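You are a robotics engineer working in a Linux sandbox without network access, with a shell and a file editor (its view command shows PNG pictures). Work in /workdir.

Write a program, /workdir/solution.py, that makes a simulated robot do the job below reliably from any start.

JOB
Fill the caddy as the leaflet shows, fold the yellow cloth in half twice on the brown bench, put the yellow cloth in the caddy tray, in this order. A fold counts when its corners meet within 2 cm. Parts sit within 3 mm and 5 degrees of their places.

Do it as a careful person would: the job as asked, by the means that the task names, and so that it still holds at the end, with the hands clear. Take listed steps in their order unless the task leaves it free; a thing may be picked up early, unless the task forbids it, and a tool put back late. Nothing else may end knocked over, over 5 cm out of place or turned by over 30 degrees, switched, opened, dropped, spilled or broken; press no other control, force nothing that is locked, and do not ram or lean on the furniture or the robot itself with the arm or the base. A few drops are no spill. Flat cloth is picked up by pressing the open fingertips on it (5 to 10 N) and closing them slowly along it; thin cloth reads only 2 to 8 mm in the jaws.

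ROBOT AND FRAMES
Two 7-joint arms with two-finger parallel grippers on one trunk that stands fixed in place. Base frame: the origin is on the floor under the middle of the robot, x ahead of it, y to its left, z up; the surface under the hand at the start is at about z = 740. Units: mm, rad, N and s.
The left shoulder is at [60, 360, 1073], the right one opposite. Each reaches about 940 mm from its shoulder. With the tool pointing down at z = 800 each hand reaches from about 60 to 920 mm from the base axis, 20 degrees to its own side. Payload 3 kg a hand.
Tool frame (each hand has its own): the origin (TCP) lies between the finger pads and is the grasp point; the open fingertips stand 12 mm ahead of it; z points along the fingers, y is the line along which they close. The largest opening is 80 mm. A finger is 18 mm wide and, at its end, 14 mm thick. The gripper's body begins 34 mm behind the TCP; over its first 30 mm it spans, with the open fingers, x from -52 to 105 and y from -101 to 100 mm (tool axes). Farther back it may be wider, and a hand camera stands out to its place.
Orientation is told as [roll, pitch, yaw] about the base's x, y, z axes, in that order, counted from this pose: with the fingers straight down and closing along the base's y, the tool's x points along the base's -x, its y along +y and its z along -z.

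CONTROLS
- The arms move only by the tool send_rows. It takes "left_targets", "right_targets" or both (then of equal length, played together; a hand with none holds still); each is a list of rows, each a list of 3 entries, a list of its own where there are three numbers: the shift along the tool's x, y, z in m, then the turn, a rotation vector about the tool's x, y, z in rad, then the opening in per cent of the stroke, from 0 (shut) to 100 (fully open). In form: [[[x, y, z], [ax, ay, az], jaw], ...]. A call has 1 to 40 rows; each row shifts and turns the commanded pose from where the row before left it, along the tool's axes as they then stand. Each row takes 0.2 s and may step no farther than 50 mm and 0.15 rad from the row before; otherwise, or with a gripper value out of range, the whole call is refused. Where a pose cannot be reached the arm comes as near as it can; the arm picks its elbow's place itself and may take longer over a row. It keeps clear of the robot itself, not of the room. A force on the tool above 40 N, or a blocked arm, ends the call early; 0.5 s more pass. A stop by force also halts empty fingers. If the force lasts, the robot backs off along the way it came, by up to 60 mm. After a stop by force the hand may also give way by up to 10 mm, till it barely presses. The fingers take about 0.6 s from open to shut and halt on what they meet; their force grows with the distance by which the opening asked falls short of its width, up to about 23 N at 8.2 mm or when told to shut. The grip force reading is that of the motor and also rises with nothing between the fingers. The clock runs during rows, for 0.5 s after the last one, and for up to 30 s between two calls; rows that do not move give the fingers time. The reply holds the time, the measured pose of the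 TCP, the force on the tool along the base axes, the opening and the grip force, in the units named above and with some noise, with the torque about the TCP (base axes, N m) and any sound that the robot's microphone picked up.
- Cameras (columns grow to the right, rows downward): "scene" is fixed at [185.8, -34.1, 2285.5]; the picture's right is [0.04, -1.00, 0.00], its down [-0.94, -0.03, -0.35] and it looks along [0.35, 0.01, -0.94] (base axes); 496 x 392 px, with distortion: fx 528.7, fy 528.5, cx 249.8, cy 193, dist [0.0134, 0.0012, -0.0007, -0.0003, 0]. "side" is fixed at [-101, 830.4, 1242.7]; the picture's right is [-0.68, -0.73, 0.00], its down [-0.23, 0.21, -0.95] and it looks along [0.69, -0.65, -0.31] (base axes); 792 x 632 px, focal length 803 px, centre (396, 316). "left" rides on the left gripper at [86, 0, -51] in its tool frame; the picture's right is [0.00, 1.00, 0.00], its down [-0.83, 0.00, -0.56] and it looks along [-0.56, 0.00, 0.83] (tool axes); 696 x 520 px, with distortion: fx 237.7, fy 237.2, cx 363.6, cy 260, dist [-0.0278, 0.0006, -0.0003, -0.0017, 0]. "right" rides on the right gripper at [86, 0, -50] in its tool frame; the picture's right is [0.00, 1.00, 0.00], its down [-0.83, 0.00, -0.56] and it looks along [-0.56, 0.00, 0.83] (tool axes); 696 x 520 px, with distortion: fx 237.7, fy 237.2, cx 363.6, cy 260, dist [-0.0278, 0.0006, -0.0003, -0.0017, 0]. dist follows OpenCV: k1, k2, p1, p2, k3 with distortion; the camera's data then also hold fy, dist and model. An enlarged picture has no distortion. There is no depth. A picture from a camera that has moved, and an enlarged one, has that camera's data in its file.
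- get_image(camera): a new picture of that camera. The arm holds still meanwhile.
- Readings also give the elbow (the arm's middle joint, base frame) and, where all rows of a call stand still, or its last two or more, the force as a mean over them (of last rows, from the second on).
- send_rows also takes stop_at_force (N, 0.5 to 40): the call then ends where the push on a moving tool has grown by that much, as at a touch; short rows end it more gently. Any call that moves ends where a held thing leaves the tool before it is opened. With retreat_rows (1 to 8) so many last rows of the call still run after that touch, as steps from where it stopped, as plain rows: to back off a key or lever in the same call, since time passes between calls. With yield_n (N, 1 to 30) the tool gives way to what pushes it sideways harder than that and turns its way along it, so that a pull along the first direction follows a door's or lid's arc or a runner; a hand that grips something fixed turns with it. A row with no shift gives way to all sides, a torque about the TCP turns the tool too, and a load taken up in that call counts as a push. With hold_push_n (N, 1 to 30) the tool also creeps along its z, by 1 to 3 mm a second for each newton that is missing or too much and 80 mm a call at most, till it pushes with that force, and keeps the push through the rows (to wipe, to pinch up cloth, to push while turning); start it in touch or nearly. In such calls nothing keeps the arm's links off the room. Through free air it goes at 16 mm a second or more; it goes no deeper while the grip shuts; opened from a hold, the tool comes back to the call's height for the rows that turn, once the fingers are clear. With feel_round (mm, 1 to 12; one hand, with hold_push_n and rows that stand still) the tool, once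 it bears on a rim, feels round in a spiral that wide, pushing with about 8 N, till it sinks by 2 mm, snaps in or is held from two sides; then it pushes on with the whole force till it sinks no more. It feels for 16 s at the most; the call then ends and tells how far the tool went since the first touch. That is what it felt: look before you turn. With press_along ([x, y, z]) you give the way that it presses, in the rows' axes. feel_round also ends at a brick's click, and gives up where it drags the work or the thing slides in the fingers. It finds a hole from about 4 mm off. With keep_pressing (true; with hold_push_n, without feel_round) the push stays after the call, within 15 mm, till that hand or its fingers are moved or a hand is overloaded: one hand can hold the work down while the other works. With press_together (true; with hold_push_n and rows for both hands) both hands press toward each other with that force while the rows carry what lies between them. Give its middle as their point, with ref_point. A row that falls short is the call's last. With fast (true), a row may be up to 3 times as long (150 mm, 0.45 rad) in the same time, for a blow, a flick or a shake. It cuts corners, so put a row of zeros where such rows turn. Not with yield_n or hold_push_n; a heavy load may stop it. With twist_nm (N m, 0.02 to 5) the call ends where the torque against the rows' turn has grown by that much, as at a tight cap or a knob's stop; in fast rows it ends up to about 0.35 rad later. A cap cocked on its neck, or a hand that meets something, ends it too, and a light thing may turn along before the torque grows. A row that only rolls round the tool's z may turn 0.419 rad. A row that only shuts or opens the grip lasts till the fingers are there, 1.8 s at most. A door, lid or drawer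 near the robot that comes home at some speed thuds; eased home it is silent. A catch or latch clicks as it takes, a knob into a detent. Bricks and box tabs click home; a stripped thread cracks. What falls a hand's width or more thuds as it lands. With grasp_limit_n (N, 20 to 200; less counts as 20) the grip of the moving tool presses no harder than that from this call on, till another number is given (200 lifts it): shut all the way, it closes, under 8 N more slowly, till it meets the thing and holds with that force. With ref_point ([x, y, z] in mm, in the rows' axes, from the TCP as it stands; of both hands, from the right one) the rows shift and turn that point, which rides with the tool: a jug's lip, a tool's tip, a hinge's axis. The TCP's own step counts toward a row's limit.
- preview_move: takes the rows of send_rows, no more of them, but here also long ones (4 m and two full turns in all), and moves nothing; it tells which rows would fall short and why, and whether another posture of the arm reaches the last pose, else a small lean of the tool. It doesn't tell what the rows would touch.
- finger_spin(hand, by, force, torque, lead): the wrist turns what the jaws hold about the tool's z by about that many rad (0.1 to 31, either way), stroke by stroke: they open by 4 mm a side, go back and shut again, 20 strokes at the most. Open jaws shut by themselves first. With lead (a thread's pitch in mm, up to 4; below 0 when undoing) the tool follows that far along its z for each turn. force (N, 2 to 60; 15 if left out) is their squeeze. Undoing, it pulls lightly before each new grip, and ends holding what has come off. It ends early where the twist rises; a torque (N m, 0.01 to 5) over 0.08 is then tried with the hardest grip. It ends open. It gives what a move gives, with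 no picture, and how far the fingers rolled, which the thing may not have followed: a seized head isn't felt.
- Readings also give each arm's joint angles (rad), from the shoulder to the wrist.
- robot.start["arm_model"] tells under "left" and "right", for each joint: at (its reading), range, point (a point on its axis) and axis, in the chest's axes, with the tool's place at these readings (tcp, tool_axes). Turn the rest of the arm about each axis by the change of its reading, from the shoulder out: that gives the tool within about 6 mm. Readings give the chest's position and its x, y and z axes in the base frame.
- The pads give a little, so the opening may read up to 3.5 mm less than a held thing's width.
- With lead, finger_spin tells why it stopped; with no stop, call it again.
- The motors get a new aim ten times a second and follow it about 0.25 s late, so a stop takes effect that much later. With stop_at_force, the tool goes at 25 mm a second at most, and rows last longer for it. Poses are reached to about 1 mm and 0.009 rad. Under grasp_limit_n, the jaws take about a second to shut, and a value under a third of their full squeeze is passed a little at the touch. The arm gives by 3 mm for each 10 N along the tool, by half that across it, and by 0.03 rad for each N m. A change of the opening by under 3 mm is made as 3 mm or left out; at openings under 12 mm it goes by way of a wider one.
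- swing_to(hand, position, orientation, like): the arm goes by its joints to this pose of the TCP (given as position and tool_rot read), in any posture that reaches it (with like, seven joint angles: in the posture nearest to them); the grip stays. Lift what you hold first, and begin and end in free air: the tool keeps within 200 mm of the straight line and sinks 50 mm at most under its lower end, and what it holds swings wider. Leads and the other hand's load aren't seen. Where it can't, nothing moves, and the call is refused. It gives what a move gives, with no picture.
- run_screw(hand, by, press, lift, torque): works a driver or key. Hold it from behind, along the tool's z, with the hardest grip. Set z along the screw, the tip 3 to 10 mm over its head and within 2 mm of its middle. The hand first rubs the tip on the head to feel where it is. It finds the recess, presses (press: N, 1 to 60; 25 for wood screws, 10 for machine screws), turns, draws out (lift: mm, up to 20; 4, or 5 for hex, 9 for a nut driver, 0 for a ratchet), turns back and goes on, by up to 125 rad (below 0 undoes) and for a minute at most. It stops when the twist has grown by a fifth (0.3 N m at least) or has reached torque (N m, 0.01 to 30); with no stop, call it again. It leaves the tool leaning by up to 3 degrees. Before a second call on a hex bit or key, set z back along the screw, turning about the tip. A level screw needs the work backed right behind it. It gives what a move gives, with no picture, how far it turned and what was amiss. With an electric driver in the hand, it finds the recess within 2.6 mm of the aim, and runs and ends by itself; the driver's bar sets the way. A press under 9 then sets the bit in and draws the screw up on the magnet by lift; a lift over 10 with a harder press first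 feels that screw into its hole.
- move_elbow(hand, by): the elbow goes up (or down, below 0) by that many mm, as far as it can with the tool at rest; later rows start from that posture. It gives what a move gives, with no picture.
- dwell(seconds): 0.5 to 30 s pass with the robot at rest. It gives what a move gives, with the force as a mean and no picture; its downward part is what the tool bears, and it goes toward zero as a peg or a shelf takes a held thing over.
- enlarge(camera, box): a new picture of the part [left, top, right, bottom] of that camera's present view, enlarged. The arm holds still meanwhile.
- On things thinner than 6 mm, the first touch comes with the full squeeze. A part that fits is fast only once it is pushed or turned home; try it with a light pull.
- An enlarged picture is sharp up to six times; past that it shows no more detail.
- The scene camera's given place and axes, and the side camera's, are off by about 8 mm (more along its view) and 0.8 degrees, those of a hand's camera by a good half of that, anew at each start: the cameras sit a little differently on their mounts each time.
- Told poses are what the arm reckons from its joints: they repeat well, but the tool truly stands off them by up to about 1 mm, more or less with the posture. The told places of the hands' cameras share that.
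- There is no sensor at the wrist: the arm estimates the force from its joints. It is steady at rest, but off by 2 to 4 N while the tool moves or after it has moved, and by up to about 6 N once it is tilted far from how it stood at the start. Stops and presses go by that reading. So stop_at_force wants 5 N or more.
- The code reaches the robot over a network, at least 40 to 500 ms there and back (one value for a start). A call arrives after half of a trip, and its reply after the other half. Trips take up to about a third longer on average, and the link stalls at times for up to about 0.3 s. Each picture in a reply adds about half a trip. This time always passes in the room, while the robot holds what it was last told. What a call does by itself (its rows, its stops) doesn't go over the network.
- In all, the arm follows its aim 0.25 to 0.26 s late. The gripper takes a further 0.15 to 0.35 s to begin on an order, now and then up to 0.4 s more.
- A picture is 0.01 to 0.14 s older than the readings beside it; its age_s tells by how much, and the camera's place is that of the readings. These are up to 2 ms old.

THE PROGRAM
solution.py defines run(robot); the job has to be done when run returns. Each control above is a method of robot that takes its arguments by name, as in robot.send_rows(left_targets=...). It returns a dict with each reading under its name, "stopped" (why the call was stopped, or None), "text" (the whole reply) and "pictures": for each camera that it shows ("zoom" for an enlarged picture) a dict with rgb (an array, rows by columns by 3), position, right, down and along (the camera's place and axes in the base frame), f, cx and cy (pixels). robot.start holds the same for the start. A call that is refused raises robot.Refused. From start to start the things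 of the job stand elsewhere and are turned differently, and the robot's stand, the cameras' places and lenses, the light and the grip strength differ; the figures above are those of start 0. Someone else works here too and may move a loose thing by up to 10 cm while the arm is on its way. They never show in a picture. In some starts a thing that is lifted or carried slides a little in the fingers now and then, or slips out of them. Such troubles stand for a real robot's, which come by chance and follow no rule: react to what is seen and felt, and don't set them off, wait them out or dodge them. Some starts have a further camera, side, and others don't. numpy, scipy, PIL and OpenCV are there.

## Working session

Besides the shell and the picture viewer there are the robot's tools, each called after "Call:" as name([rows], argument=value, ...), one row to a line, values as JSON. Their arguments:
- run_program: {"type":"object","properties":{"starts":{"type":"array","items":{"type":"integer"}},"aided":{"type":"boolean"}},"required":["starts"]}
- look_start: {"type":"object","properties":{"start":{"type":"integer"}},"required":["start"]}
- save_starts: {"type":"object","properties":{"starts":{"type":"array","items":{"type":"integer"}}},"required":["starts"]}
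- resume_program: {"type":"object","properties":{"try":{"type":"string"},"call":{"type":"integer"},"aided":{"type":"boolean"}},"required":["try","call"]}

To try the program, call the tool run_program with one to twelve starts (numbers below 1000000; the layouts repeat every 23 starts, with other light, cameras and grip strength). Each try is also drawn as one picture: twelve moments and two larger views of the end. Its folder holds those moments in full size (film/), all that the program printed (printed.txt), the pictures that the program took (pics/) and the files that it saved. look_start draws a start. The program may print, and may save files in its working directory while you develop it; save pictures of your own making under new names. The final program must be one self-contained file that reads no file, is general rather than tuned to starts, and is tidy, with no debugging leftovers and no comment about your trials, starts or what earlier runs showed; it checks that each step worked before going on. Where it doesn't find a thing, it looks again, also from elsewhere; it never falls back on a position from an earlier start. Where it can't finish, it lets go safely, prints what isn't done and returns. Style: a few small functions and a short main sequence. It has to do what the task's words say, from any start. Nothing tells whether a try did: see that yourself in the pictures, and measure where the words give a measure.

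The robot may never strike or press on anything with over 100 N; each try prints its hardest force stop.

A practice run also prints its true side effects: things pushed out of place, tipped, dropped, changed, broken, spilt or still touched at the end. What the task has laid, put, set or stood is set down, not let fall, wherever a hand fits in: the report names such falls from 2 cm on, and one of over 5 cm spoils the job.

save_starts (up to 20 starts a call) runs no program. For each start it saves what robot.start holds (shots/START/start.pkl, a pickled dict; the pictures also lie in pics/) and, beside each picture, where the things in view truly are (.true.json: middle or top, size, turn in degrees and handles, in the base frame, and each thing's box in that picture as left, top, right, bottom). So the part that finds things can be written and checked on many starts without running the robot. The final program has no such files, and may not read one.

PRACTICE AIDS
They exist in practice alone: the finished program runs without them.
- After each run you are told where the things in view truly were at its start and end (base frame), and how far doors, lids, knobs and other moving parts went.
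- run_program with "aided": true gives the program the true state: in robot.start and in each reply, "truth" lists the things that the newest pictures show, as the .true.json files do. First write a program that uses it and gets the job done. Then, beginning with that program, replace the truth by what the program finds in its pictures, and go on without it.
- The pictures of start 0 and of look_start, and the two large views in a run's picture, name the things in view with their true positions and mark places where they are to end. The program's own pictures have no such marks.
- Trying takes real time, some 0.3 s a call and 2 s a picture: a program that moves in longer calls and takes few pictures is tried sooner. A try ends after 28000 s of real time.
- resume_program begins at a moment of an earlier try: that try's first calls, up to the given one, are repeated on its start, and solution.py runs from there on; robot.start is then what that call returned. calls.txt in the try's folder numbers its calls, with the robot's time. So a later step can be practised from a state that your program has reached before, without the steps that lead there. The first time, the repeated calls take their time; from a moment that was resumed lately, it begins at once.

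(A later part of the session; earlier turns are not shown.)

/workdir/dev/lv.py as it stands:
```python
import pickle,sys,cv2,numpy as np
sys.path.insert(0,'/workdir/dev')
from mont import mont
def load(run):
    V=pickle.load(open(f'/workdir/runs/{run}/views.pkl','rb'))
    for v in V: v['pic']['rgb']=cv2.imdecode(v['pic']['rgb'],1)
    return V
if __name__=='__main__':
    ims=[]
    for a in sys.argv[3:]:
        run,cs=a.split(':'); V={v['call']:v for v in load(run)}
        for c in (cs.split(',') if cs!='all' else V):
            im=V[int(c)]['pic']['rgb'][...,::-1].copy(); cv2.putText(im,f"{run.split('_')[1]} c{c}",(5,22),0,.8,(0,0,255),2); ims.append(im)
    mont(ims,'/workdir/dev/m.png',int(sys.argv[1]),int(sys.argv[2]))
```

```bash
cd /workdir; cat dev/fill.py; cat dev/e3.py; cat dev/dbg.py; cat dev/b.sh
```

```text
# ---------------------------------------------------------------- what is where

class Scene:
    """The last seen places: the parts' feet, the caddy, and points on the cloth and the leaflet."""

    def __init__(self):
        self.feet, self.seated = {}, []
        self.caddy, self.caddy_axes, self.front = None, LEVEL, None
        self.heap = self.leaflet = np.zeros((0, 3))

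    @property
    def cloth(self):
        return np.median(self.heap, axis=0) if len(self.heap) else self.caddy + [0, 400, 0]

    def lane(self, x, span=290):
        """Where the middle of two hands this far apart is x beyond the bench's front edge, to the left of the caddy."""
        return vec(self.front + x, max(0, self.caddy[1] + 245 + span / 2), BENCH)

    def hole(self, part):
        return self.caddy + self.caddy_axes @ part.hole

    def caddy_points(self):
        top = grid(np.linspace(-170, 170, 18), np.linspace(-125, 125, 14))
        return self.caddy + (top + 17 * UP * (top[:, :1] > -55)) @ self.caddy_axes.T

    def obstacles(self, without=None):
        """Balls (x, y, z, radius) that fill the standing parts and the clutter."""
        balls = [np.column_stack([foot + p.z[:, None] * UP, p.r]) for p, foot in self.feet.items() if p is not without]
        return np.vstack(balls + [as_balls(self.heap, -6), as_balls(self.leaflet, -6)])

    def fixtures(self):
        """Balls that fill all but the cloth."""
        parts = [np.column_stack([foot + p.z[:, None] * UP, p.r]) for p, foot in self.feet.items()]
        return np.vstack(parts + [as_balls(self.caddy_points(), 0), as_balls(self.leaflet, 0)])


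def as_balls(points, radius):
    return np.column_stack([points, np.full(len(points), radius)])


def yellow(view):
    red, blue = view.tint[..., 0], view.tint[..., 1]
    return ((blue + 0.5 * red < -0.14) & (-0.22 < red) & (red < 0.03 - 0.12 * blue)).astype(np.float32)


def find_clutter(views):
    """Points on the heaped cloth and on the leaning leaflet."""
    ground = grid(np.arange(530, 1100, 12), np.arange(-900, 900, 12)) + BENCH * UP
    heap, leaflet = [np.zeros((0, 3))], [np.zeros((0, 3))]
    for view in views:
        cloth = cv2.erode(yellow(view), np.ones((3, 3)))
        near = ground[norm((ground - view.eye)[:, :2]) < 420]
        heap += [near[sample(cloth, view.pixels(near + 25 * UP)) > 0.5] + h * UP for h in (20, 50)]
        white = cv2.erode((likeness(view, "white") > 0.3).astype(np.float32), np.ones((5, 5)))
        sheet = ground[(sample(white, view.pixels(ground)) > 0.5) & (ground[:, 0] > 880) & (np.abs(ground[:, 1] - view.eye[1]) < 350)]
        if len(sheet) > 20:
            leaflet.append(sheet + 1.5 * (sheet[:, :1] - np.percentile(sheet[:, 0], 3)) * UP)
    return np.vstack(heap), np.vstack(leaflet)


def viewpoint(hand, target, yaw, height, back=0.0):
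    """A reachable pose from which the hand's camera has the target in the open part of its picture."""
    return *within_reach(hand, at(target, height) - back * turn(yaw * UP)[:, 0], aim(yaw)), 80


def parked(hand):
    return vec(470, 540 * SIDE[hand], 1060), aim(), 80


def look_with_both(bot, poses):
    bot.both({h: [poses[h], poses[h]] for h in HANDS})
    return [bot.look(h) for h in HANDS]


def survey(bot, scene):
    """Finds the parts that are still loose, the caddy, and the clutter; looks from more places if need be."""
    loose = [p for p in PARTS if p not in scene.seated]
    views, found, caddy = [], {p: (None, -1.0) for p in loose}, (None, None, -1.0)
    for x, left, right, z in ((670, 380, -400, 1100), (600, 130, -200, 1130), (680, 560, -560, 1020), (720, 230, -170, 1000)):
        new = look_with_both(bot, {"left": (vec(x, left, z), aim(), 80), "right": (vec(x, right, z), aim(), 80)})
        views += new
        found = {p: max(found[p], scan_for(p, new), key=lambda f: f[1]) for p in loose}
        if loose:
            caddy = max(caddy, scan_for_caddy(new, loose), key=lambda c: c[2])
        if len(views) > 2 and caddy[2] > SEEN and all(score > SEEN + 0.1 for _, score in found.values()):
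            break
    log("survey", len(views), {p.name: (f[0].round(), round(f[1], 2)) for p, f in found.items()}, caddy[0], caddy[2])
    if caddy[2] < SEEN:
        raise Trouble("the caddy was not found")
    scene.caddy, scene.caddy_axes = caddy[:2]
    scene.feet = {p: at(scene.hole(p), SEAT) for p in scene.seated}
    scene.feet.update({p: foot for p, (foot, score) in found.items() if score > SEEN})
    scene.heap, scene.leaflet = find_clutter(views)
    return views


def align_caddy(scene, holes):
    """Fits the caddy's pose to measured holes {part: centre}."""
    seen, model = vec(*holes.values()), vec(*[p.hole for p in holes])
    if len(holes) > 1:
        a, b = model - model.mean(0), seen - seen.mean(0)
        scene.caddy_axes = turn(np.arctan2(np.cross(a, b)[:, 2].sum(), (a * b).sum()) * UP)
    scene.caddy = seen.mean(0) - scene.caddy_axes @ model.mean(0)


def calibrate_cameras(bot, scene, views):
    """Views the parts and the holes from several sides and corrects the hand cameras' told places."""
    targets = {"left": np.median(list(scene.feet.values()), axis=0), "right": np.mean([scene.hole(p) for p in PARTS], 0)}
    for turned, height, back in ((1.0, 0, 30), (0.0, -30, 0), (-1.1, 0, 30)):
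        views = views + look_with_both(bot, {
            h: viewpoint(h, targets[h], turned * SIDE[h], height + (975 if h == "left" else 930), back - 40 * (h == "right")) for h in HANDS})
    bot.mount, where = calibrate(views, {**scene.feet, **{HOLE[p]: scene.hole(p) for p in PARTS}})
    scene.feet = {p: where[p] for p in scene.feet}
    align_caddy(scene, {p: where[HOLE[p]] for p in PARTS})
    log("mount", bot.mount, scene.caddy, scene.caddy_axes[1, 0], {p.name: f.round(1) for p, f in scene.feet.items()})


# ---------------------------------------------------------------- choosing grips

# Boxes round the gripper's body, its camera and the wrist, in tool axes with y mirrored.
HULL = vec(((-52, 0, -110), (40, 103, -34)), ((40, 0, -110), (105, 26, -38)), ((100, 0, -115), (130, 26, -66)), ((-56, 0, -270), (56, 56, -100)))
TILTS = np.radians([0, 8, 15, 22, 28, 33, 37, 41, -12, -24, -34, -42])


def clearance(position, axes, boxes, balls):
    q = (balls[:, :3] - position) @ axes
    q[:, 1] = np.abs(q[:, 1])
    return (norm(np.maximum(np.maximum(boxes[:, :1] - q, q - boxes[:, 1:]), 0)) - balls[:, 3]).min(initial=100)


def best_yaw(hand, scene, part, foot, tilt, opening):
    """The yaw with the most room for holding the part at this foot and tilt, and its merit (about mm of room)."""
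    position = foot + part.hold * UP
    balls, caddy = scene.obstacles(part), as_balls(scene.caddy_points(), 0)
    balls, caddy = (b[norm(b[:, :3] - position) < 260] for b in (balls, caddy))
    y = opening / 2
    fingers = vec(((-10, 0, -14), (10, y + 15, 12)), ((-12, 0, -34), (12, y + 40, -10)))
    best = 0.0, -100.0
    for off in np.radians(np.arange(-90, 191, 10)):
        yaw = bearing(hand, position) - SIDE[hand] * off
        axes = aim(yaw, tilt)
        reach = spare_reach(hand, position, axes)
        if reach < 0 or abs(yaw + 0.9 * SIDE[hand]) > 3.0:
            continue
        camera = position + axes @ vec(105, 0, -38)
        room = min(clearance(position, axes, np.vstack([HULL, fingers]), balls), clearance(position, axes, HULL, caddy),
                   camera[2] - BENCH + 4 if camera[0] > 480 else 100, 30)
        merit = min(room, 9 + 0.25 * room) - 2.5 * abs(off) - 0.3 * max(0, 20 - reach) - 8 * abs(tilt) * abs(np.sin(off))
        best = max(best, (yaw, merit), key=lambda b: b[1])
    return best


def plan_carry(hand, scene, part, goal):
    """(merit, hand, tilt, yaw at the part, yaw at the goal) for carrying the part upright to the goal."""
    plans = [(-100.0, hand, 0, 0, 0)]
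    for tilt in TILTS:
        there, merit = best_yaw(hand, scene, part, goal, tilt, part.width + 12)
        if merit > plans[0][0]:
            here, merit_here = best_yaw(hand, scene, part, scene.feet[part], tilt, part.opening)
            plans.append((min(merit, merit_here) + 0.1 * max(merit, merit_here) - 7 * abs(tilt - 0.15), hand, tilt, here, there))
    return max(plans, key=lambda p: p[0])


def relay_spots(scene, part):
    """Free places on the bench that both hands reach, the best first."""
    spots = grid(np.arange(575, 760, 20), np.arange(-240, 260, 20)) + BENCH * UP
    things = np.vstack([scene.obstacles(part)[:, :3], scene.caddy_points()])
    room = norm((spots[:, None] - things)[..., :2]).min(1) - part.radius
    far = np.maximum(*[norm((spots - shoulder(h))[:, :2]) for h in HANDS])
    merit = np.minimum(room, 90) - 0.6 * np.maximum(far - 740, 0) - 0.02 * far - 1000 * (room < 25)
    return spots[np.argsort(-merit)[:13:4]]


def plan_step(scene, part):
    """The next carry for a part: into its hole, or to where the other hand can take it on."""
    seat = at(scene.hole(part), SEAT)
    direct = max((plan_carry(h, scene, part, seat) for h in HANDS), key=lambda p: p[0])
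    if direct[0] > 5:
        return direct, seat
    relay = max(((plan_carry(h, scene, part, spot), spot) for spot in relay_spots(scene, part) for h in HANDS), key=lambda p: p[0][0])
    plan, goal = (direct, seat) if direct[0] > 0 and (direct[0] > relay[0][0] - 3 or norm(relay[1] - scene.feet[part]) < 90) else relay
    if plan[0] < -15:
        raise Trouble(f"the {part.name} cannot be reached")
    return plan, goal


# ---------------------------------------------------------------- filling the caddy

CARRY = BENCH + 148


def other(hand):
    return HANDS[hand == "left"]


def go(bot, hand, *path):
    """Moves one hand along a path while the other one stays out of the way."""
    paths = {hand: path}
    if norm(bot.pos(other(hand)) - parked(other(hand))[0]) > 20:
        paths[other(hand)] = [parked(other(hand))]
    stopped = bot.both(paths)
    if stopped or norm(bot.pos(hand) - path[-1][0]) > 8:
        raise Trouble(f"the {hand} hand did not get there: {stopped}")


def refresh(scene, view):
    """Follows the loose parts that this view shows in a new place."""
    for part, foot in list(scene.feet.items()):
        if part not in scene.seated and view.shows(view.pixels(part.box(foot, margin=0))).mean() > 0.6:
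            found, score = search(part, view, foot, 9, 3)
            if score < SEEN:
                found, score = search(part, view, foot, 120, 5)
                if score > SEEN + 0.1:
                    log("MOVED", part.name, foot, found, score)
                    scene.feet[part] = search(part, view, found, 6)[0]


def spot(bot, scene, part, hand, closely):
    """Measures a standing part from where the hand is; None if it is no longer at its place."""
    view, foot = bot.look(hand), scene.feet[part]
    refresh(scene, view)
    found, score = search(part, view, foot, 12)
    log("spot", part.name, found, round(score, 2))
    if score < SEEN - 0.1 * closely or scene.feet[part] is not foot:
        if scene.feet[part] is foot:
            del scene.feet[part]
        return None
    scene.feet[part] = refine(part, view, found)
    return scene.feet[part]


def rise(bot, hand, z=BENCH + 190):
    if bot.pos(hand)[2] < z - 5:
        bot.move(hand, (at(bot.pos(hand), z), None, None))


def pick(bot, scene, part, hand, axes):
    """Grips a standing part, looking at it on the way down. Returns whether it is in the fingers."""
    planned = scene.feet[part]
    high = BENCH + 170 - 60 * min(axes[2, 0], 0)
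    go(bot, hand, (at(bot.pos(hand), max(bot.pos(hand)[2], high)), None, None), *[(at(planned, high), axes, part.opening)] * 2)
    for z in (BENCH + part.hold + 28, BENCH + part.hold, None):
        foot = spot(bot, scene, part, hand, z is None)
        if foot is None or norm(foot - planned) > 14:
            return False
        if z is None:
            break
        go(bot, hand, (at(foot, bot.pos(hand)[2]), axes, None), (at(foot, z + 5), axes, None), (at(foot, z), axes, None))
    bot.settle(hand, foot + part.hold * UP, axes, 1.5)
    bot.grip(hand, 0)
    log("gripped", bot.gap(hand), bot.pos(hand) - foot, bot.force(hand), tr(bot, part))
    return abs(bot.gap(hand) - part.width + 1) < 4


def in_tool(bot, hand, foot, axes):
    return bot.rot(hand).T @ (foot - bot.pos(hand)), bot.rot(hand).T @ axes


def in_base(bot, hand, held):
    return bot.pos(hand) + bot.rot(hand) @ held[0], bot.rot(hand) @ held[1]


def tool_pose(held, foot, axes):
    """The tool's pose that stands the held part upright at foot, with about the given axes."""
    axes = turn(np.cross(axes @ held[1][:, 2], UP)) @ axes
    return foot - axes @ held[0], axes, None


def follow_slide(bot, hand, part, held, view, also):
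    """Measures how the part now sits in the fingers, in an enlarged view that includes the points also."""
    foot, axes = in_base(bot, hand, held)
    slides = -np.arange(-6, 36, 1.5)[:, None] * axes[:, 2]
    best = None, None, -1.0
    for pitch in np.radians([0, -3, 3, -7, 7, -12, 12]):
        turned = axes @ turn([0, pitch, 0])
        place = foot + part.hold * (axes - turned)[:, 2]
        scores = part.scores(view, place, slides, turned) - 0.5 * abs(pitch)
        best = max(best, (place + slides[scores.argmax()], turned, scores.max()), key=lambda b: b[2])
    close = bot.look(hand, np.vstack([part.box(*best[:2], 4), also]))
    new = fit_pose(part, close, *best[:2], vec(2, 0.6, 4, 0.006, 0.02))
    log("slide", round(best[2], 2), axes.T @ (best[0] - foot), "->", axes.T @ (new[0] - foot), np.degrees(axes.T @ new[1][:, 2])[:2], new[0], tr(bot, part))
    return in_tool(bot, hand, *new), close


def find_hole(scene, part, view):
    """Updates the caddy's place from a view above the part's hole."""
    free, shifts = [p for p in PARTS if p not in scene.seated], square(12, 1.5)
    scores = sum(np.maximum(HOLE[p].scores(view, scene.hole(p), shifts), 0) for p in free)
    if scores.max() < 0.1 * len(free) + 0.05:
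        scene.caddy = None
        raise Trouble("the caddy is no longer at its place")
    return free, scene.caddy + shifts[scores.argmax()]


def lower(bot, hand, held, foot, axes, above):
    """Lowers the held part toward foot till it touches; returns how far above foot it stopped."""
    near = tool_pose(held, at(foot, above), axes)
    bot.move(hand, near, step=14)
    bot.settle(hand, *near[:2], 0.3)
    log("near", bot.pos(hand) - near[0])
    bot.move(hand, tool_pose(held, foot - 3 * UP, axes), step=5, stop_at_force=6)
    return in_base(bot, hand, held)[0][2] - foot[2]


def insert(bot, scene, part, hand, held, axes):
    """Lowers the held part into its hole; if it meets the rim, lifts it, looks and tries a little to one side."""
    for nudge in ((0, 0), (0, 0), (1.3, 0), (-1.3, 0), (0, 1.2), (0, -1.2), (2.6, 0), (-2.6, 0)):
        go(bot, hand, *[tool_pose(held, scene.hole(part) + (42 + k) * UP, axes) for k in (2, 0)])
        view = bot.look(hand)
        free, middle = find_hole(scene, part, view)
        held, close = follow_slide(bot, hand, part, held, view, scene.hole(part) + (part.bore + 6) * circle(8))
        middle, scene.caddy_axes = fit_caddy([view, close], free, middle, scene.caddy_axes)
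        log("caddy", middle, middle - scene.caddy)
        scene.caddy = at(middle, BLOCK)
        seat = at(scene.hole(part), SEAT) + turn(yaw_of(hand, axes) * UP) @ at(nudge, 0)
        short = lower(bot, hand, held, seat, axes, BLOCK + 12)
        log("INSERT", part.name, nudge, round(short, 1), bot.force(hand), tr(bot, part))
        if short < 5:
            return at(scene.hole(part), SEAT)
        rise(bot, hand, bot.pos(hand)[2] + 25)
    raise Trouble(f"the {part.name} does not go into its hole")


def stand(bot, part, hand, held, foot, axes):
    """Stands the held part on the bench."""
    for _ in range(3):
        go(bot, hand, *[tool_pose(held, foot + (42 + k) * UP, axes) for k in (2, 0)])
        held, _ = follow_slide(bot, hand, part, held, bot.look(hand), bot.pos(hand))
        short = lower(bot, hand, held, foot, axes, BENCH + 14)
        log("stand", round(short, 1), tr(bot, part))
        if short < 5:
            break
    return foot


def carry(bot, scene, part, plan, goal):
    """Takes a part to the goal: its hole, or a place on the bench."""
    _, hand, tilt, here, there = plan
    log("PLAN", part.name, np.round(plan[0], 1), hand, np.degrees(plan[2:]).round(), goal)
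    if pick(bot, scene, part, hand, aim(here, tilt)):
        foot, upright = scene.feet.pop(part), turn(here * UP)
        view = bot.look(hand, part.box(foot))
        new = fit_pose(part, view, foot, upright, vec(3, 3, 0.7, 0.012, 0.008))
        log("A", upright.T @ (new[0] - foot), np.degrees(upright.T @ new[1][:, 2])[:2], new[0], tr(bot, part))
        held, axes = in_tool(bot, hand, *new), aim(there, tilt)
        go(bot, hand, (at(bot.pos(hand), CARRY + part.hold), None, None), tool_pose(held, at(goal, CARRY), axes))
        if goal[2] == SEAT:
            scene.feet[part] = insert(bot, scene, part, hand, held, axes)
            scene.seated.append(part)
        else:
            scene.feet[part] = stand(bot, part, hand, held, goal, axes)
    bot.grip(hand, max(bot.jaw[hand], part.width + 12))
    rise(bot, hand)
    log("left", tr(bot, part))


def fill_caddy(bot, scene):
    calibrate_cameras(bot, scene, survey(bot, scene))
    for part in PARTS:
        for _ in range(6):
            if part not in scene.feet or scene.caddy is None:
                survey(bot, scene)
            if part in scene.feet:
                try:
                    carry(bot, scene, part, *plan_step(scene, part))
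                except Trouble as trouble:
                    log("TROUBLE", trouble, bot.gap("left"), bot.gap("right"), tr(bot, part))
                    bot.call("dwell", seconds=2)
                    log("TROUBLE", tr(bot, part))
                    for hand in HANDS:
                        bot.grip(hand, 80)
                        rise(bot, hand)
                    survey(bot, scene)
            if part in scene.seated or part not in scene.feet:
                break


def run(robot):
    bot, scene = Bot(robot), Scene()
    fill_caddy(bot, scene)
    bot.look("right")


# ---- dev only
import pickle, traceback, time, re
LOG = []
VIEWS = []
BOT = [None]
np.set_printoptions(suppress=True, linewidth=200, precision=2)


def log(*a):
    LOG.append(f"[{BOT[0].state['time_s']:.0f} c{BOT[0].calls}] " + " ".join(str(x) for x in a).replace("array", "").replace("np.float64", "").replace("np.float32", ""))
    open("log.txt", "w").write("\n".join(LOG) + "\n")


def truth(bot, key):
    for t in bot.state.get("truth") or []:
        if t["name"].endswith(key):
            return t


def tr(bot, part):
    t = truth(bot, part.name.split()[-1])
    return t and f"TRUE {t['centre']} tilt {t['tilt']} z {t['foot_top_z']}"


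def trc(bot):
    t = truth(bot, "cloth")
    return t and f"TRUE {[[int(x) for x in c] for c in t['own_corners']]} open {t['lies_open']} top {t['top_z']}"


def gaps(bot):
    return [round(bot.gap(h), 1) for h in HANDS]


def rel(bot):
    if not truth(bot, "cloth"):
        return None
    c = vec(*truth(bot, "cloth")["own_corners"])
    d = norm(c[:, None, :2] - c[:, :2])
    return f"HALF {np.sort(d, 1)[:, 1].max():.0f} MISS {d.max():.0f} {c.astype(int).tolist()}"


_call, _look, _init = Bot.call, Bot.look, Bot.__init__


def call_(self, name, **args):
    r = _call(self, name, **args)
    self.calls += 1
    if r.get("stopped") and "as much as was asked" not in r["stopped"]:
        log("STOPPED", r["stopped"][:200])
    return r


def look_(self, *a, **k):
    v = _look(self, *a, **k)
    pic = dict(v.picture)
    pic["rgb"] = cv2.imencode(".png", pic["rgb"])[1]
    VIEWS.append(dict(pic=pic, hand=v.hand, tool=v.tool, mount=self.mount.get(v.hand), mounts=dict(self.mount), truth=self.state.get("truth"), call=self.calls, t=self.state["time_s"]))
    return v


def init_(self, robot):
    self.calls = 0
    BOT[0] = self
    _init(self, robot)


Bot.call, Bot.look, Bot.__init__ = call_, look_, init_
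_run = run


def run(robot):
    t0 = time.time()
    try:
        _run(robot)
    except Exception:
        log(traceback.format_exc())
        print(traceback.format_exc()[-60:])
    log("real", round(time.time() - t0))
    pickle.dump(VIEWS, open("views.pkl", "wb"))
cd /workdir; f=""; for n in "$@"; do f="$f dev/$n.py"; done; cat $f > solution.py && python -c "import solution" && wc -l solution.py
```

```bash
cd /workdir; cat dev/cloth.py | head -420
```

```text
# ---------------------------------------------------------------- seeing the cloth

SIZE = 314.0
TRAY = vec(60, 0, -20)
CHANCE = np.random.default_rng(0)


def ahead(heading):
    return turn(heading * UP)[:, 0]


def heading_of(left, right):
    """The direction that is forward for two hands at these points."""
    return np.arctan2(right[0] - left[0], left[1] - right[1])


class Outline:
    """The cloth's outline on a level, from one view: its rim in steps of 2 mm, and how deep points lie inside it."""

    def __init__(self, view, near, level=BENCH, reach=400):
        self.eye, self.level, self.origin = view.eye, level, at(near, level + 2) - vec(reach, reach, 0)
        ground = self.origin + grid(np.arange(2 * reach), np.arange(2 * reach))
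        mask = (sample(yellow(view), view.pixels(ground)) > 0.5).astype(np.uint8).reshape(2 * reach, -1)
        contours = cv2.findContours(cv2.morphologyEx(mask, cv2.MORPH_OPEN, np.ones((2, 2))), cv2.RETR_EXTERNAL, cv2.CHAIN_APPROX_NONE)[0]
        contour = max(contours, key=cv2.contourArea, default=np.zeros((1, 1, 2), np.int32))
        self.area = cv2.contourArea(contour)
        if self.area < 5000:
            raise Trouble("the cloth was not seen")
        mask = cv2.drawContours(0 * mask, [contour], 0, 1, -1)
        self.inside = cv2.distanceTransform(mask, cv2.DIST_L2, 5)
        self.points = ground[mask.ravel() > 0][::37]
        self.middle = self.points.mean(0)
        rim = gaussian_filter1d(contour[:, 0, ::-1].astype(float), 1.5, axis=0, mode="wrap")
        run = np.r_[0, np.cumsum(norm(np.diff(rim, axis=0)))]
        steps = np.arange(0, run[-1], 2)
        self.rim = self.origin + np.column_stack([np.interp(steps, run, rim[:, 0]), np.interp(steps, run, rim[:, 1]), 0 * steps])
        self.whole = view.shows(view.pixels(self.rim + 6 * unit(self.rim - self.middle))).all()

    def depth(self, points):
        return sample(self.inside, (points - self.origin)[..., 1::-1])

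    def still_in(self, view):
        """Whether another view shows the cloth where it was, at one of the heights that it may have."""
        points = self.points[self.depth(self.points) > 6]
        pixels = view.pixels(points + np.linspace(0, 0.15, 4)[:, None, None] * (self.eye - points))
        found = sample(yellow(view), pixels).max(0)[view.shows(pixels).all(0)]
        log("still", found.mean(), len(found))
        return found.sum() >= 0.92 * len(found)

    def angles(self, chord):
        """The inner angle (degrees) at each point of the rim, between chords of this length."""
        a, b = (unit(np.roll(self.rim, k * chord // 2, 0) - self.rim) for k in (-1, 1))
        return np.degrees(np.arccos(np.clip((a * b).sum(1), -1, 1))) + 180 * (self.depth(self.rim + 5 * unit(a + b)) < 1)

    def tips(self):
        """The places where the rim turns sharply outward, each with its likeness to a free corner."""
        near, far = self.angles(20), self.angles(44)
        sharp = np.flatnonzero((near < 148) & (near == minimum_filter1d(near, 25, mode="wrap")))
        return [(self.rim[i], np.exp(-((near[i] - 94) / 22) ** 2 - ((far[i] - 92) / 22) ** 2)) for i in sharp]

    def corners(self):
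        """Near left, near right, far right and far left corner."""
        return vec(*[self.rim[(self.rim @ ahead(k * np.pi / 4)).argmax()] for k in (3, -3, -1, 1)])

    def oblong(self, widths, lengths):
        """Whether it is four-sided, with its sides across and along the base's x within these ranges."""
        c = self.corners()
        sides = norm(c - np.roll(c, -1, 0))
        fill = self.area / (norm(np.cross(c[0] - c[2], c[1] - c[3])) / 2)
        log("oblong", sides, round(fill, 3))
        return all(a < side < b for side, (a, b) in zip(sides, [widths, lengths] * 2)) and 0.95 < fill < 1.11

    def lies_open(self, drooping):
        """Whether it is spread out, with a whole straight edge and its two corners toward the robot."""
        left, right = self.corners()[:2]
        inward = ahead(heading_of(left, right))
        if drooping:
            return abs(norm(left - right) - SIZE + 5) < 15 and self.area > 0.68 * SIZE ** 2 and inward[0] > 0.9
        free = [max((like for tip, like in self.tips() if norm(tip - corner) < 8), default=0) for corner in (left, right)]
        straight = self.depth(np.linspace(left, right, 12)[1:-1] + 12 * inward).min() > 1 and ((self.rim - left) @ inward).min() > -14
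        log("open", round(norm(left - right)), np.round(free, 2), straight, round(self.area / SIZE ** 2, 2))
        return straight and min(free) > 0.35 and abs(norm(left - right) - SIZE) < 9 and self.area > 0.72 * SIZE ** 2 and inward[0] > 0.9

    def spots_near(self, hand, point, heading, front):
        """(cost, place, closing direction) for the spots near the point at which both open fingertips stand on the cloth."""
        spots = point + square(75, 1.5)
        for closing in heading + np.radians([0, -22, 22, -45, 45, -68, 68, -90, 90]):
            outward = SIDE[hand] * ahead(closing + np.pi / 2)
            pads = spots[:, None] + (PINCH / 2 + 7) * vec(-1, 0, 1)[:, None] * ahead(closing)
            fits = (self.depth(pads) > 8).all(1) & (self.depth(pads + 8 * outward) > 7).all(1) & (pads[..., 0] > front + 6).all(1)
            cost = np.where(fits, norm(spots - point) + 16 * abs(closing - heading), np.inf)
            if fits.any() and abs(closing) < 1.9:
                yield cost.min(), at(spots[cost.argmin()], self.level), closing


def stagger(view, cloth, k):
    """How far apart the layers' corners lie at the outline's k-th corner, as the shadows under their edges show it."""
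    corners = cloth.corners()
    ways = unit(corners[[k - 1, k + 1]] - corners[k])
    runs, offsets, slopes = np.arange(16, 52.0), np.arange(-20, 40, 0.25), np.arange(-0.2, 0.21, 0.025)
    across = (offsets[:, None, None] + slopes[:, None] * (runs - 8))[..., None]
    steps = []
    for along, inward in (ways, ways[::-1]):
        pixels = view.pixels(corners[k] + runs[:, None] * along + across * inward)
        light = np.log(sample(view.soft[..., :2].sum(2), pixels) + 20)
        rise = np.median(gaussian_filter1d(light, 2, axis=0, order=1), 2).max(1)
        on_cloth = np.median(sample(yellow(view), pixels), 2).max(1) > 0.5
        edges = offsets[(rise > 0.012) & (rise == maximum_filter1d(rise, 13)) & np.roll(on_cloth, -6)]
        steps.append(np.ptp(edges) if len(edges) else 0.0)
        log("edges", edges)
    return norm(vec(*steps))


def front_in(view):
    """The x at which the view shows the bench's brown giving way to the floor's grey, and how sharply."""
    xs = view.eye[0] + np.arange(-190, 0, 0.5)
    pixels = view.pixels(grid(xs, view.eye[1] + np.arange(-200, 60, 4)).reshape(len(xs), -1, 3) + BENCH * UP)
    warmth = np.clip(sample(view.tint[..., 0] - view.tint[..., 1], pixels), -0.4, 0)
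    rise = np.median(gaussian_filter1d(warmth, 3, axis=0, order=1) * view.shows(pixels), 1)
    return xs[rise.argmax()], rise.max()


def find_front(bot, scene):
    """Measures the bench's front edge, to the left of the caddy."""
    withdraw(bot, "right")
    for x, y in ((-120, 330), (-150, 420), (-80, 380)):
        follow(bot, [{"left": raised(bot, 200)["left"]}] + [{"left": viewpoint("left", scene.caddy + [x, y, 0], -np.pi / 2, 980)}] * 2)
        scene.front, sharpness = front_in(bot.look("left"))
        log("front", scene.front, sharpness)
        if sharpness > 0.008:
            return
    raise Trouble("the bench's front edge was not found")


def see_cloth(bot, scene, near):
    """The cloth's outline from above; the left hand looks where it is expected, then round about."""
    withdraw(bot, "right")
    for around in (None, None, 0, None, 300, None, -300, None):
        place = near if around is None else scene.lane(180) + [0, around, 0]
        follow(bot, [{"left": raised(bot, 140)["left"]}] + [{"left": viewpoint("left", place - [30, 0, 0], 0.0, 1080)}] * 2)
        try:
            cloth = Outline(bot.look("left"), place)
            near = cloth.middle
            if norm(near[:2] - place[:2]) < 150:
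                cloth = Outline(bot.look("left", near + 1.15 * (cloth.rim - near)), near, reach=300)
                log("SEEN", round(cloth.area / SIZE ** 2, 2), cloth.whole, trc(bot))
                if cloth.whole:
                    return cloth
        except Trouble:
            pass
    raise Trouble("the cloth was not found")


# ---------------------------------------------------------------- pinching and laying the cloth

PINCH = 52.0


def tool_at(tip, axes, opening=0.0):
    """The tool's pose with the lowest edge of its fingertips at the height of tip."""
    return tip - 12 * axes[:, 2] + (9 * abs(axes[2, 0]) + (opening / 2 + 14) * abs(axes[2, 1])) * UP, axes, opening


def cloth_axes(hand, closing, tilt, lean=0.0):
    """Tool axes that close in this direction, with the wrist tilted outward and leaning back."""
    return turn(-lean * ahead(closing + np.pi / 2)) @ aim(closing - SIDE[hand] * np.pi / 2, tilt)


def stances(hand, scene, spots):
    """(cost, (place, closing direction, tilt), pose) for the ways in which the hand can stand on these spots, the best first."""
    balls, found = scene.fixtures(), []
    for cost, place, closing in spots:
        for tilt in np.arange(-0.5, 0.4, 0.07):
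            pose = tool_at(place, cloth_axes(hand, closing, tilt))[:2]
            spare = min(spare_reach(hand, *pose), clearance(*pose, HULL, balls), 18)
            if spare > 4:
                found.append((cost + 25 * abs(tilt - 0.15) - 1.5 * spare, (place, closing, tilt), pose))
    return sorted(found, key=lambda f: f[0])


def arms_apart(poses):
    """Whether neither wrist comes under the other arm, and the hands have room."""
    wrists = {h: (position - 207 * axes[:, 2])[:2] for h, (position, axes) in poses.items()}
    arms = {h: np.linspace(wrists[h], shoulder(h)[:2], 30) for h in HANDS}
    return all(norm(arms[h] - wrists[other(h)]).min() > 150 for h in HANDS) and room_between(*poses.values()) > 14


def pairings(choices):
    """Grips for both hands out of each one's stances, the best first."""
    for pair in sorted(product(*choices), key=lambda pair: pair[0][0] + pair[1][0]):
        if arms_apart({h: stance[2] for h, stance in zip(HANDS, pair)}):
            yield {h: stance[1] for h, stance in zip(HANDS, pair)}


def standing(grips, height, opening):
    """The hands' poses this high over their grips {hand: (place, closing direction, tilt)}."""
    return {h: tool_at(place + height * UP, cloth_axes(h, closing, tilt), opening) for h, (place, closing, tilt) in grips.items()}


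def paths(poses):
    return {h: [pose[h] for pose in poses] for h in poses[0]}


def holds_cloth(bot, hand):
    return bot.jaw[hand] == 0 and bot.gap(hand) > 0.8


def follow(bot, poses, within=12, **options):
    """Moves through poses {hand: (position, axes, opening)}, and checks that the hands arrive and keep what they held."""
    holding = [h for h in poses[0] if holds_cloth(bot, h) and poses[-1][h][2] == 0]
    stopped = bot.both(paths(poses), **options)
    if not all(holds_cloth(bot, h) for h in holding):
        raise Trouble("the cloth slipped out")
    if max(norm(bot.pos(h) - pose[0]) for h, pose in poses[-1].items()) > within:
        log("SHORT", {h: (bot.pos(h), pose[0]) for h, pose in poses[-1].items()}, re.findall(r"\(row.*", bot.state["text"]))
        raise Trouble(f"a hand did not get there: {stopped}")


def raised(bot, height):
    return {h: (at(bot.pos(h), max(bot.pos(h)[2], BENCH + height)), None, bot.jaw[h]) for h in HANDS}


def withdraw(bot, hand):
    """Takes a hand up and away to its side, turning it only when it is clear of the other."""
    up = at(bot.pos(hand), max(bot.pos(hand)[2], BENCH + 150))
    away = up + 130 * unit(at(parked(hand)[0] - up, 0)) + 60 * UP
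    if norm(up - parked(hand)[0]) > 20:
        path = [(up, None, max(bot.jaw[hand], 26)), (away, None, None), parked(hand)]
        bot.move(hand, *path)
        if norm(bot.pos(hand) - parked(hand)[0]) > 20:
            bot.move(other(hand), (bot.pos(other(hand)) + 170 * UP, None, None))
            follow(bot, [{hand: pose} for pose in path[1:]])


def press(bot, hands, openings):
    """Runs the fingers through the openings while their tips press on the cloth; goes on from where a stop left them."""
    for _ in range(3):
        if not bot.play({h: [[[0, 0, 0], [0, 0, 0], opening / 0.8] for opening in openings] for h in hands}, hold_push_n=11):
            break
        openings = [opening for opening in openings if opening < max(map(bot.gap, hands))] or [0]


def check_unmoved(bot, hand, cloth):
    if not cloth.still_in(bot.look(hand)):
        raise Trouble("the cloth has been moved")


def pinch(bot, cloth, grips):
    """Pinches up the cloth where it was seen; if a hand comes up empty, the pleats are spread out again."""
    hands = list(grips)
    log("AT", *[f"{g[0][0]:.0f} {g[0][1]:.0f} {np.cos(g[1]):.2f} {np.sin(g[1]):.2f}" for g in grips.values()])
    check_unmoved(bot, hands[0], cloth)
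    follow(bot, [standing(grips, 12, PINCH)] * 2, step=30)
    press(bot, hands, [PINCH] * 4 + list(np.linspace(PINCH, 0, 8)) + [0])
    bot.both(paths([standing(grips, z, 0) for z in (8, 20, 20)]))
    log("pinched", gaps(bot), trc(bot))
    if not all(holds_cloth(bot, h) for h in hands):
        bot.both(paths([standing(grips, 6, 0)]))
        press(bot, hands, [0] * 3 + list(np.linspace(6, PINCH, 7)) + [PINCH] * 2)
        bot.both(paths([standing(grips, z, PINCH) for z in (20, 130)]))
        raise Trouble("the pinch did not take")


class Hold:
    """Both hands on the cloth, side by side: the ways to their grips and from there to a place over the bench's front."""

    TILT = 0.25

    def __init__(self, grips, front):
        self.grips, self.front = grips, front
        left, right = (grips[h][0] for h in HANDS)
        self.span, middle, heading = norm(left - right) - 2, (left + right) / 2, heading_of(left, right)
        near = HANDS[int(heading < 0)]
        self.approach = [standing(grips, z, PINCH) for z in (150, 130, 130)]
        self.approach[0][near] = self.approach[0][near][0] + 110 * SIDE[near] * ahead(heading + np.pi / 2), *self.approach[0][near][1:]
        self.lift = [standing({h: (self.side(h, at(middle + t * (front - middle), BENCH), (1 - t) * heading), (1 - t) * closing, tilt + t * (self.TILT - tilt))
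                               for h, (_, closing, tilt) in grips.items()}, max(t * (front[2] - BENCH), 220), 0)
                     for t in np.linspace(0, 1, 7)]
        self.way = paths(self.approach + [standing(grips, 0, PINCH)] + self.lift)

    def side(self, hand, middle, heading=0.0):
        return middle + SIDE[hand] * self.span / 2 * ahead(heading + np.pi / 2)

    def pose(self, middle, lean=0.0, opening=0.0):
        return {h: tool_at(self.side(h, middle), cloth_axes(h, 0, self.TILT, lean), opening) for h in HANDS}

    def stretch(self, bot):
        """Draws the hands apart till the cloth between them is taut."""
        self.span = 410.0
        follow(bot, [self.pose(self.front)], within=np.inf, step=2.5, stop_at_force=6)
        self.span = norm(np.subtract(*[bot.pos(h) + 12 * bot.rot(h)[:, 2] for h in HANDS])) - 7
        log("stretched", round(self.span), gaps(bot), trc(bot))


# ---------------------------------------------------------------- opening the cloth out

def tip_pairs(cloth, held, doubt):
    """Pairs of tips by which to lift the cloth, the most promising first; doubt shuffles them.

    A heap is best taken by its two ends, anything wider by the free corners of a long edge, away from where it was last held."""
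    heap, pairs = cloth.area < 0.33 * SIZE ** 2, []
    for (a, a_free), (b, b_free) in permutations(cloth.tips(), 2):
        heading, length = heading_of(a, b), norm(a - b)
        beside = (cloth.points - a) @ ahead(heading)
        outside = min((beside > 0).mean(), (beside < 0).mean())
        again = sum(min((norm(p[:2] - place[:2]) for place, _ in held.values()), default=100) < 75 for p in (a, b))
        merit = (length + 0.5 * norm(vec(a, b) - cloth.middle).sum()) / SIZE + 0.25 * (a_free + b_free) - 0.3 * again * cloth.area / SIZE ** 2
        if abs(heading) < 1.85 and length > 170 and (heap or length < SIZE + 25):
            pairs.append((merit - 0.3 * (again > 1) - 0.05 * abs(heading) - (0 if heap else 3 * outside) + CHANCE.normal(0, 0.04 * doubt), a, b))
    pairs.sort(key=lambda p: -p[0])
    log("pairs", [(round(p[0], 2), *p[1][:2].round(), *p[2][:2].round()) for p in pairs[:4]])
    return [tips for merit, *tips in pairs[:5] if merit > pairs[0][0] - 0.4]


def opening_holds(scene, cloth, pairs, held, doubt):
    """Holds near the pairs of tips. Where an edge is too short, its corner is turned in on the side that last felt thicker."""
    thick = max(held, key=lambda h: held[h][1]) if len(held) > 1 and np.ptp([gap for _, gap in held.values()]) > 0.4 else None
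    for tips in pairs:
        heading, length = heading_of(*tips), norm(tips[0] - tips[1])
        flap = np.clip(SIZE - length - 14, 0, 60) * (cloth.area > 0.6 * SIZE ** 2 and abs(heading) < 0.5)
        aims = [tip - SIDE[h] * ahead(heading + np.pi / 2) * flap * (h == thick) + CHANCE.uniform(0, 5 * min(doubt, 4)) * unit(cloth.middle - tip)
                for h, tip in zip(HANDS, tips)]
        choices = [stances(h, scene, cloth.spots_near(h, aim_at, heading, scene.front)) for h, aim_at in zip(HANDS, aims)]
        log("flap", thick, round(flap))
        for grips in islice(pairings(choices), 0, 20, 6):
            yield Hold(grips, scene.lane(70, length) + 315 * UP)


def spread(bot, scene, cloth, hold):
    """Lifts the cloth with both hands, stretches it, and draws it over the bench's front edge.

    Returns {hand: (where it let go, the thickness that it held)}."""
    log("hold", {h: (g[0][:2].round(), round(np.degrees(g[1])), round(g[2], 2)) for h, g in hold.grips.items()})
    follow(bot, hold.approach)
    pinch(bot, cloth, hold.grips)
    follow(bot, hold.lift, step=35)
    hold.stretch(bot)
    front, late, end, stroke = (scene.lane(x, hold.span + 15) + z * UP for x, z in ((-80, 315), (158, 40), (245, 10), (285, 7)))
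    follow(bot, [hold.pose(front)] * 4, step=24)
    follow(bot, [hold.pose(front - 168 * UP), hold.pose(late, 0.12), hold.pose(end, 0.25)], within=40, step=24)
    held = {h: (hold.side(h, end + [25, 0, 0]), bot.gap(h)) for h in HANDS}
    log("laid", gaps(bot), trc(bot))
    bot.both({h: [(None, None, 26)] for h in HANDS})
    bot.both(paths([hold.pose(stroke, 0.25, 26)]), step=14)
    follow(bot, [raised(bot, 140)], within=40)
    return held


def drag_out(bot, scene, hand):
    """Lifts the cloth with the one hand that holds it, and lays it out along the bench; returns where it let go."""
    withdraw(bot, other(hand))
    stations = [at(bot.pos(hand), max(bot.pos(hand)[2], BENCH + 330)), scene.lane(90) + [0, -150, 400], scene.lane(130) + [0, 215, 30]]
    poses = [{hand: (*within_reach(hand, place, aim(bearing(hand, place), 0.35)), 0)} for place in stations]
    follow(bot, [{hand: raised(bot, 120)[hand]}] + poses, step=30)
    bot.grip(hand, 60)
    return {hand: (bot.pos(hand), 0)}


def shake_out(bot, scene, cloth, places):
    """Takes the cloth with one hand, at the first of the places that it reaches, and lays it anew."""
    for place, hand in product(places, HANDS):
        spots = cloth.spots_near(hand, place, bearing(hand, place) + SIDE[hand] * 0.8, scene.front)
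        for _, grip, _ in stances(hand, scene, spots)[:12:6]:
            approach = [{other(hand): parked(other(hand)), **standing({hand: grip}, z, PINCH)} for z in (170, 140, 0)]
            if bot.reaches(paths(approach)):
                log("shake")
                follow(bot, approach[:2])
                pinch(bot, cloth, {hand: grip})
                return drag_out(bot, scene, hand)
    raise Trouble("the cloth is out of reach")


def open_out(bot, scene, cloth, held, doubt):
    """One step toward a flat cloth; doubt counts the steps that have not helped. Returns where the hands let go."""
    pairs = [] if cloth.area < 0.4 * SIZE ** 2 and doubt % 3 == 2 else tip_pairs(cloth, held, doubt)
    hold = next((hold for hold in opening_holds(scene, cloth, pairs, held, doubt) if bot.reaches(hold.way)), None)
    if hold:
        return spread(bot, scene, cloth, hold)
    last = np.mean([cloth.middle] + [place for place, _ in held.values()], 0)
    tips = sorted(cloth.tips(), key=lambda tip: -norm(tip[0] - last) - CHANCE.uniform(0, 60) - 40 * tip[1])
    return shake_out(bot, scene, cloth, [tip for tip, _ in tips] + [cloth.middle])


# ---------------------------------------------------------------- folding and stowing

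ELBOW_OUT = [-0.3, 0.7, 0.6, 2.4, -2.4, 0.7, 1.0]


def slide(bot, cloth, poses):
    """Presses the fingertips lightly on the cloth at the first of the poses, and slides it along the others."""
    def lifted(pose, height):
        return {h: (position + height * UP, axes, opening) for h, (position, axes, opening) in pose.items()}

    follow(bot, [lifted(poses[0], 140)] * 2)
    check_unmoved(bot, "left", cloth)
    follow(bot, [lifted(poses[0], 14)] * 2, step=30)
    rows = bot.rows(paths([lifted(pose, 14) for pose in poses[1:]]), 9, 0.09)
    rest = [[[0, 0, 0], [0, 0, 0], poses[0]["left"][2] / 0.8]]
    bot.play({h: 7 * rest + rows[h] + 2 * rest for h in rows}, hold_push_n=9)
    bot.both(paths([lifted(poses[-1], 120)]))
    log("slid", trc(bot))


def steer(bot, cloth, way):
    """Slides the folded cloth with the open left hand through [(place, yaw), ...]; returns the last place."""
    slide(bot, cloth, [{"left": tool_at(at(place, BENCH), aim(yaw), 80)} for place, yaw in way])
    return way[-1][0]


def turn_round(bot, scene, cloth):
    """Turns the doubled cloth by a right angle, so that its open side is on the left; returns where it then lies."""
    heading, square_on = heading_of(*cloth.corners()[:2]), -np.pi / 2 - 0.035
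    return steer(bot, cloth, [(cloth.middle, heading), (scene.lane(180, 200), heading), (scene.lane(180, 200), square_on),
                              (scene.lane(175, 137), square_on)])


def is_doubled(cloth):
    return norm(np.subtract(*cloth.corners()[:2])) < 0.75 * SIZE
```

```bash
cd /workdir; cat dev/tops.py; ls runs | tail -5; ls runs/007_start1; wc -l dev/*.py | tail -1; wc -l dev/cloth.py
```

```text
import sys,glob,os; sys.path.insert(0,'/workdir/dev')
from lv import *
for f in ('core','items','fill','cloth'): exec(open(f'/workdir/dev/{f}.py').read())
np.set_printoptions(suppress=True,precision=1,linewidth=200)
log=lambda *a:None
def mkview(v): return View(v['pic'],v['mount'],v['hand'],v['tool'])
def cloth_truth(v):
    t=[x for x in v['truth'] or [] if 'cloth' in x['name']]
    return t[0] if t else None
def tops(pattern):
    out=[]; last=None
    for r in sorted(glob.glob(f'/workdir/runs/{pattern}')):
        for v in load(os.path.basename(r)):
            t=cloth_truth(v)
            if v['hand']=='left' and abs(v['tool'][0][2]-1080)<5 and v['tool'][2]>70 and t and t['own_corners']!=last:
                out.append((os.path.basename(r),v)); last=t['own_corners']
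    return out
063_start59
063_start61
063_start64
063_start65
063_start66
calls.txt
film
film.png
log.txt
pics
printed.txt
solution.py
views.pkl
  6302 total
626 dev/cloth.py
```

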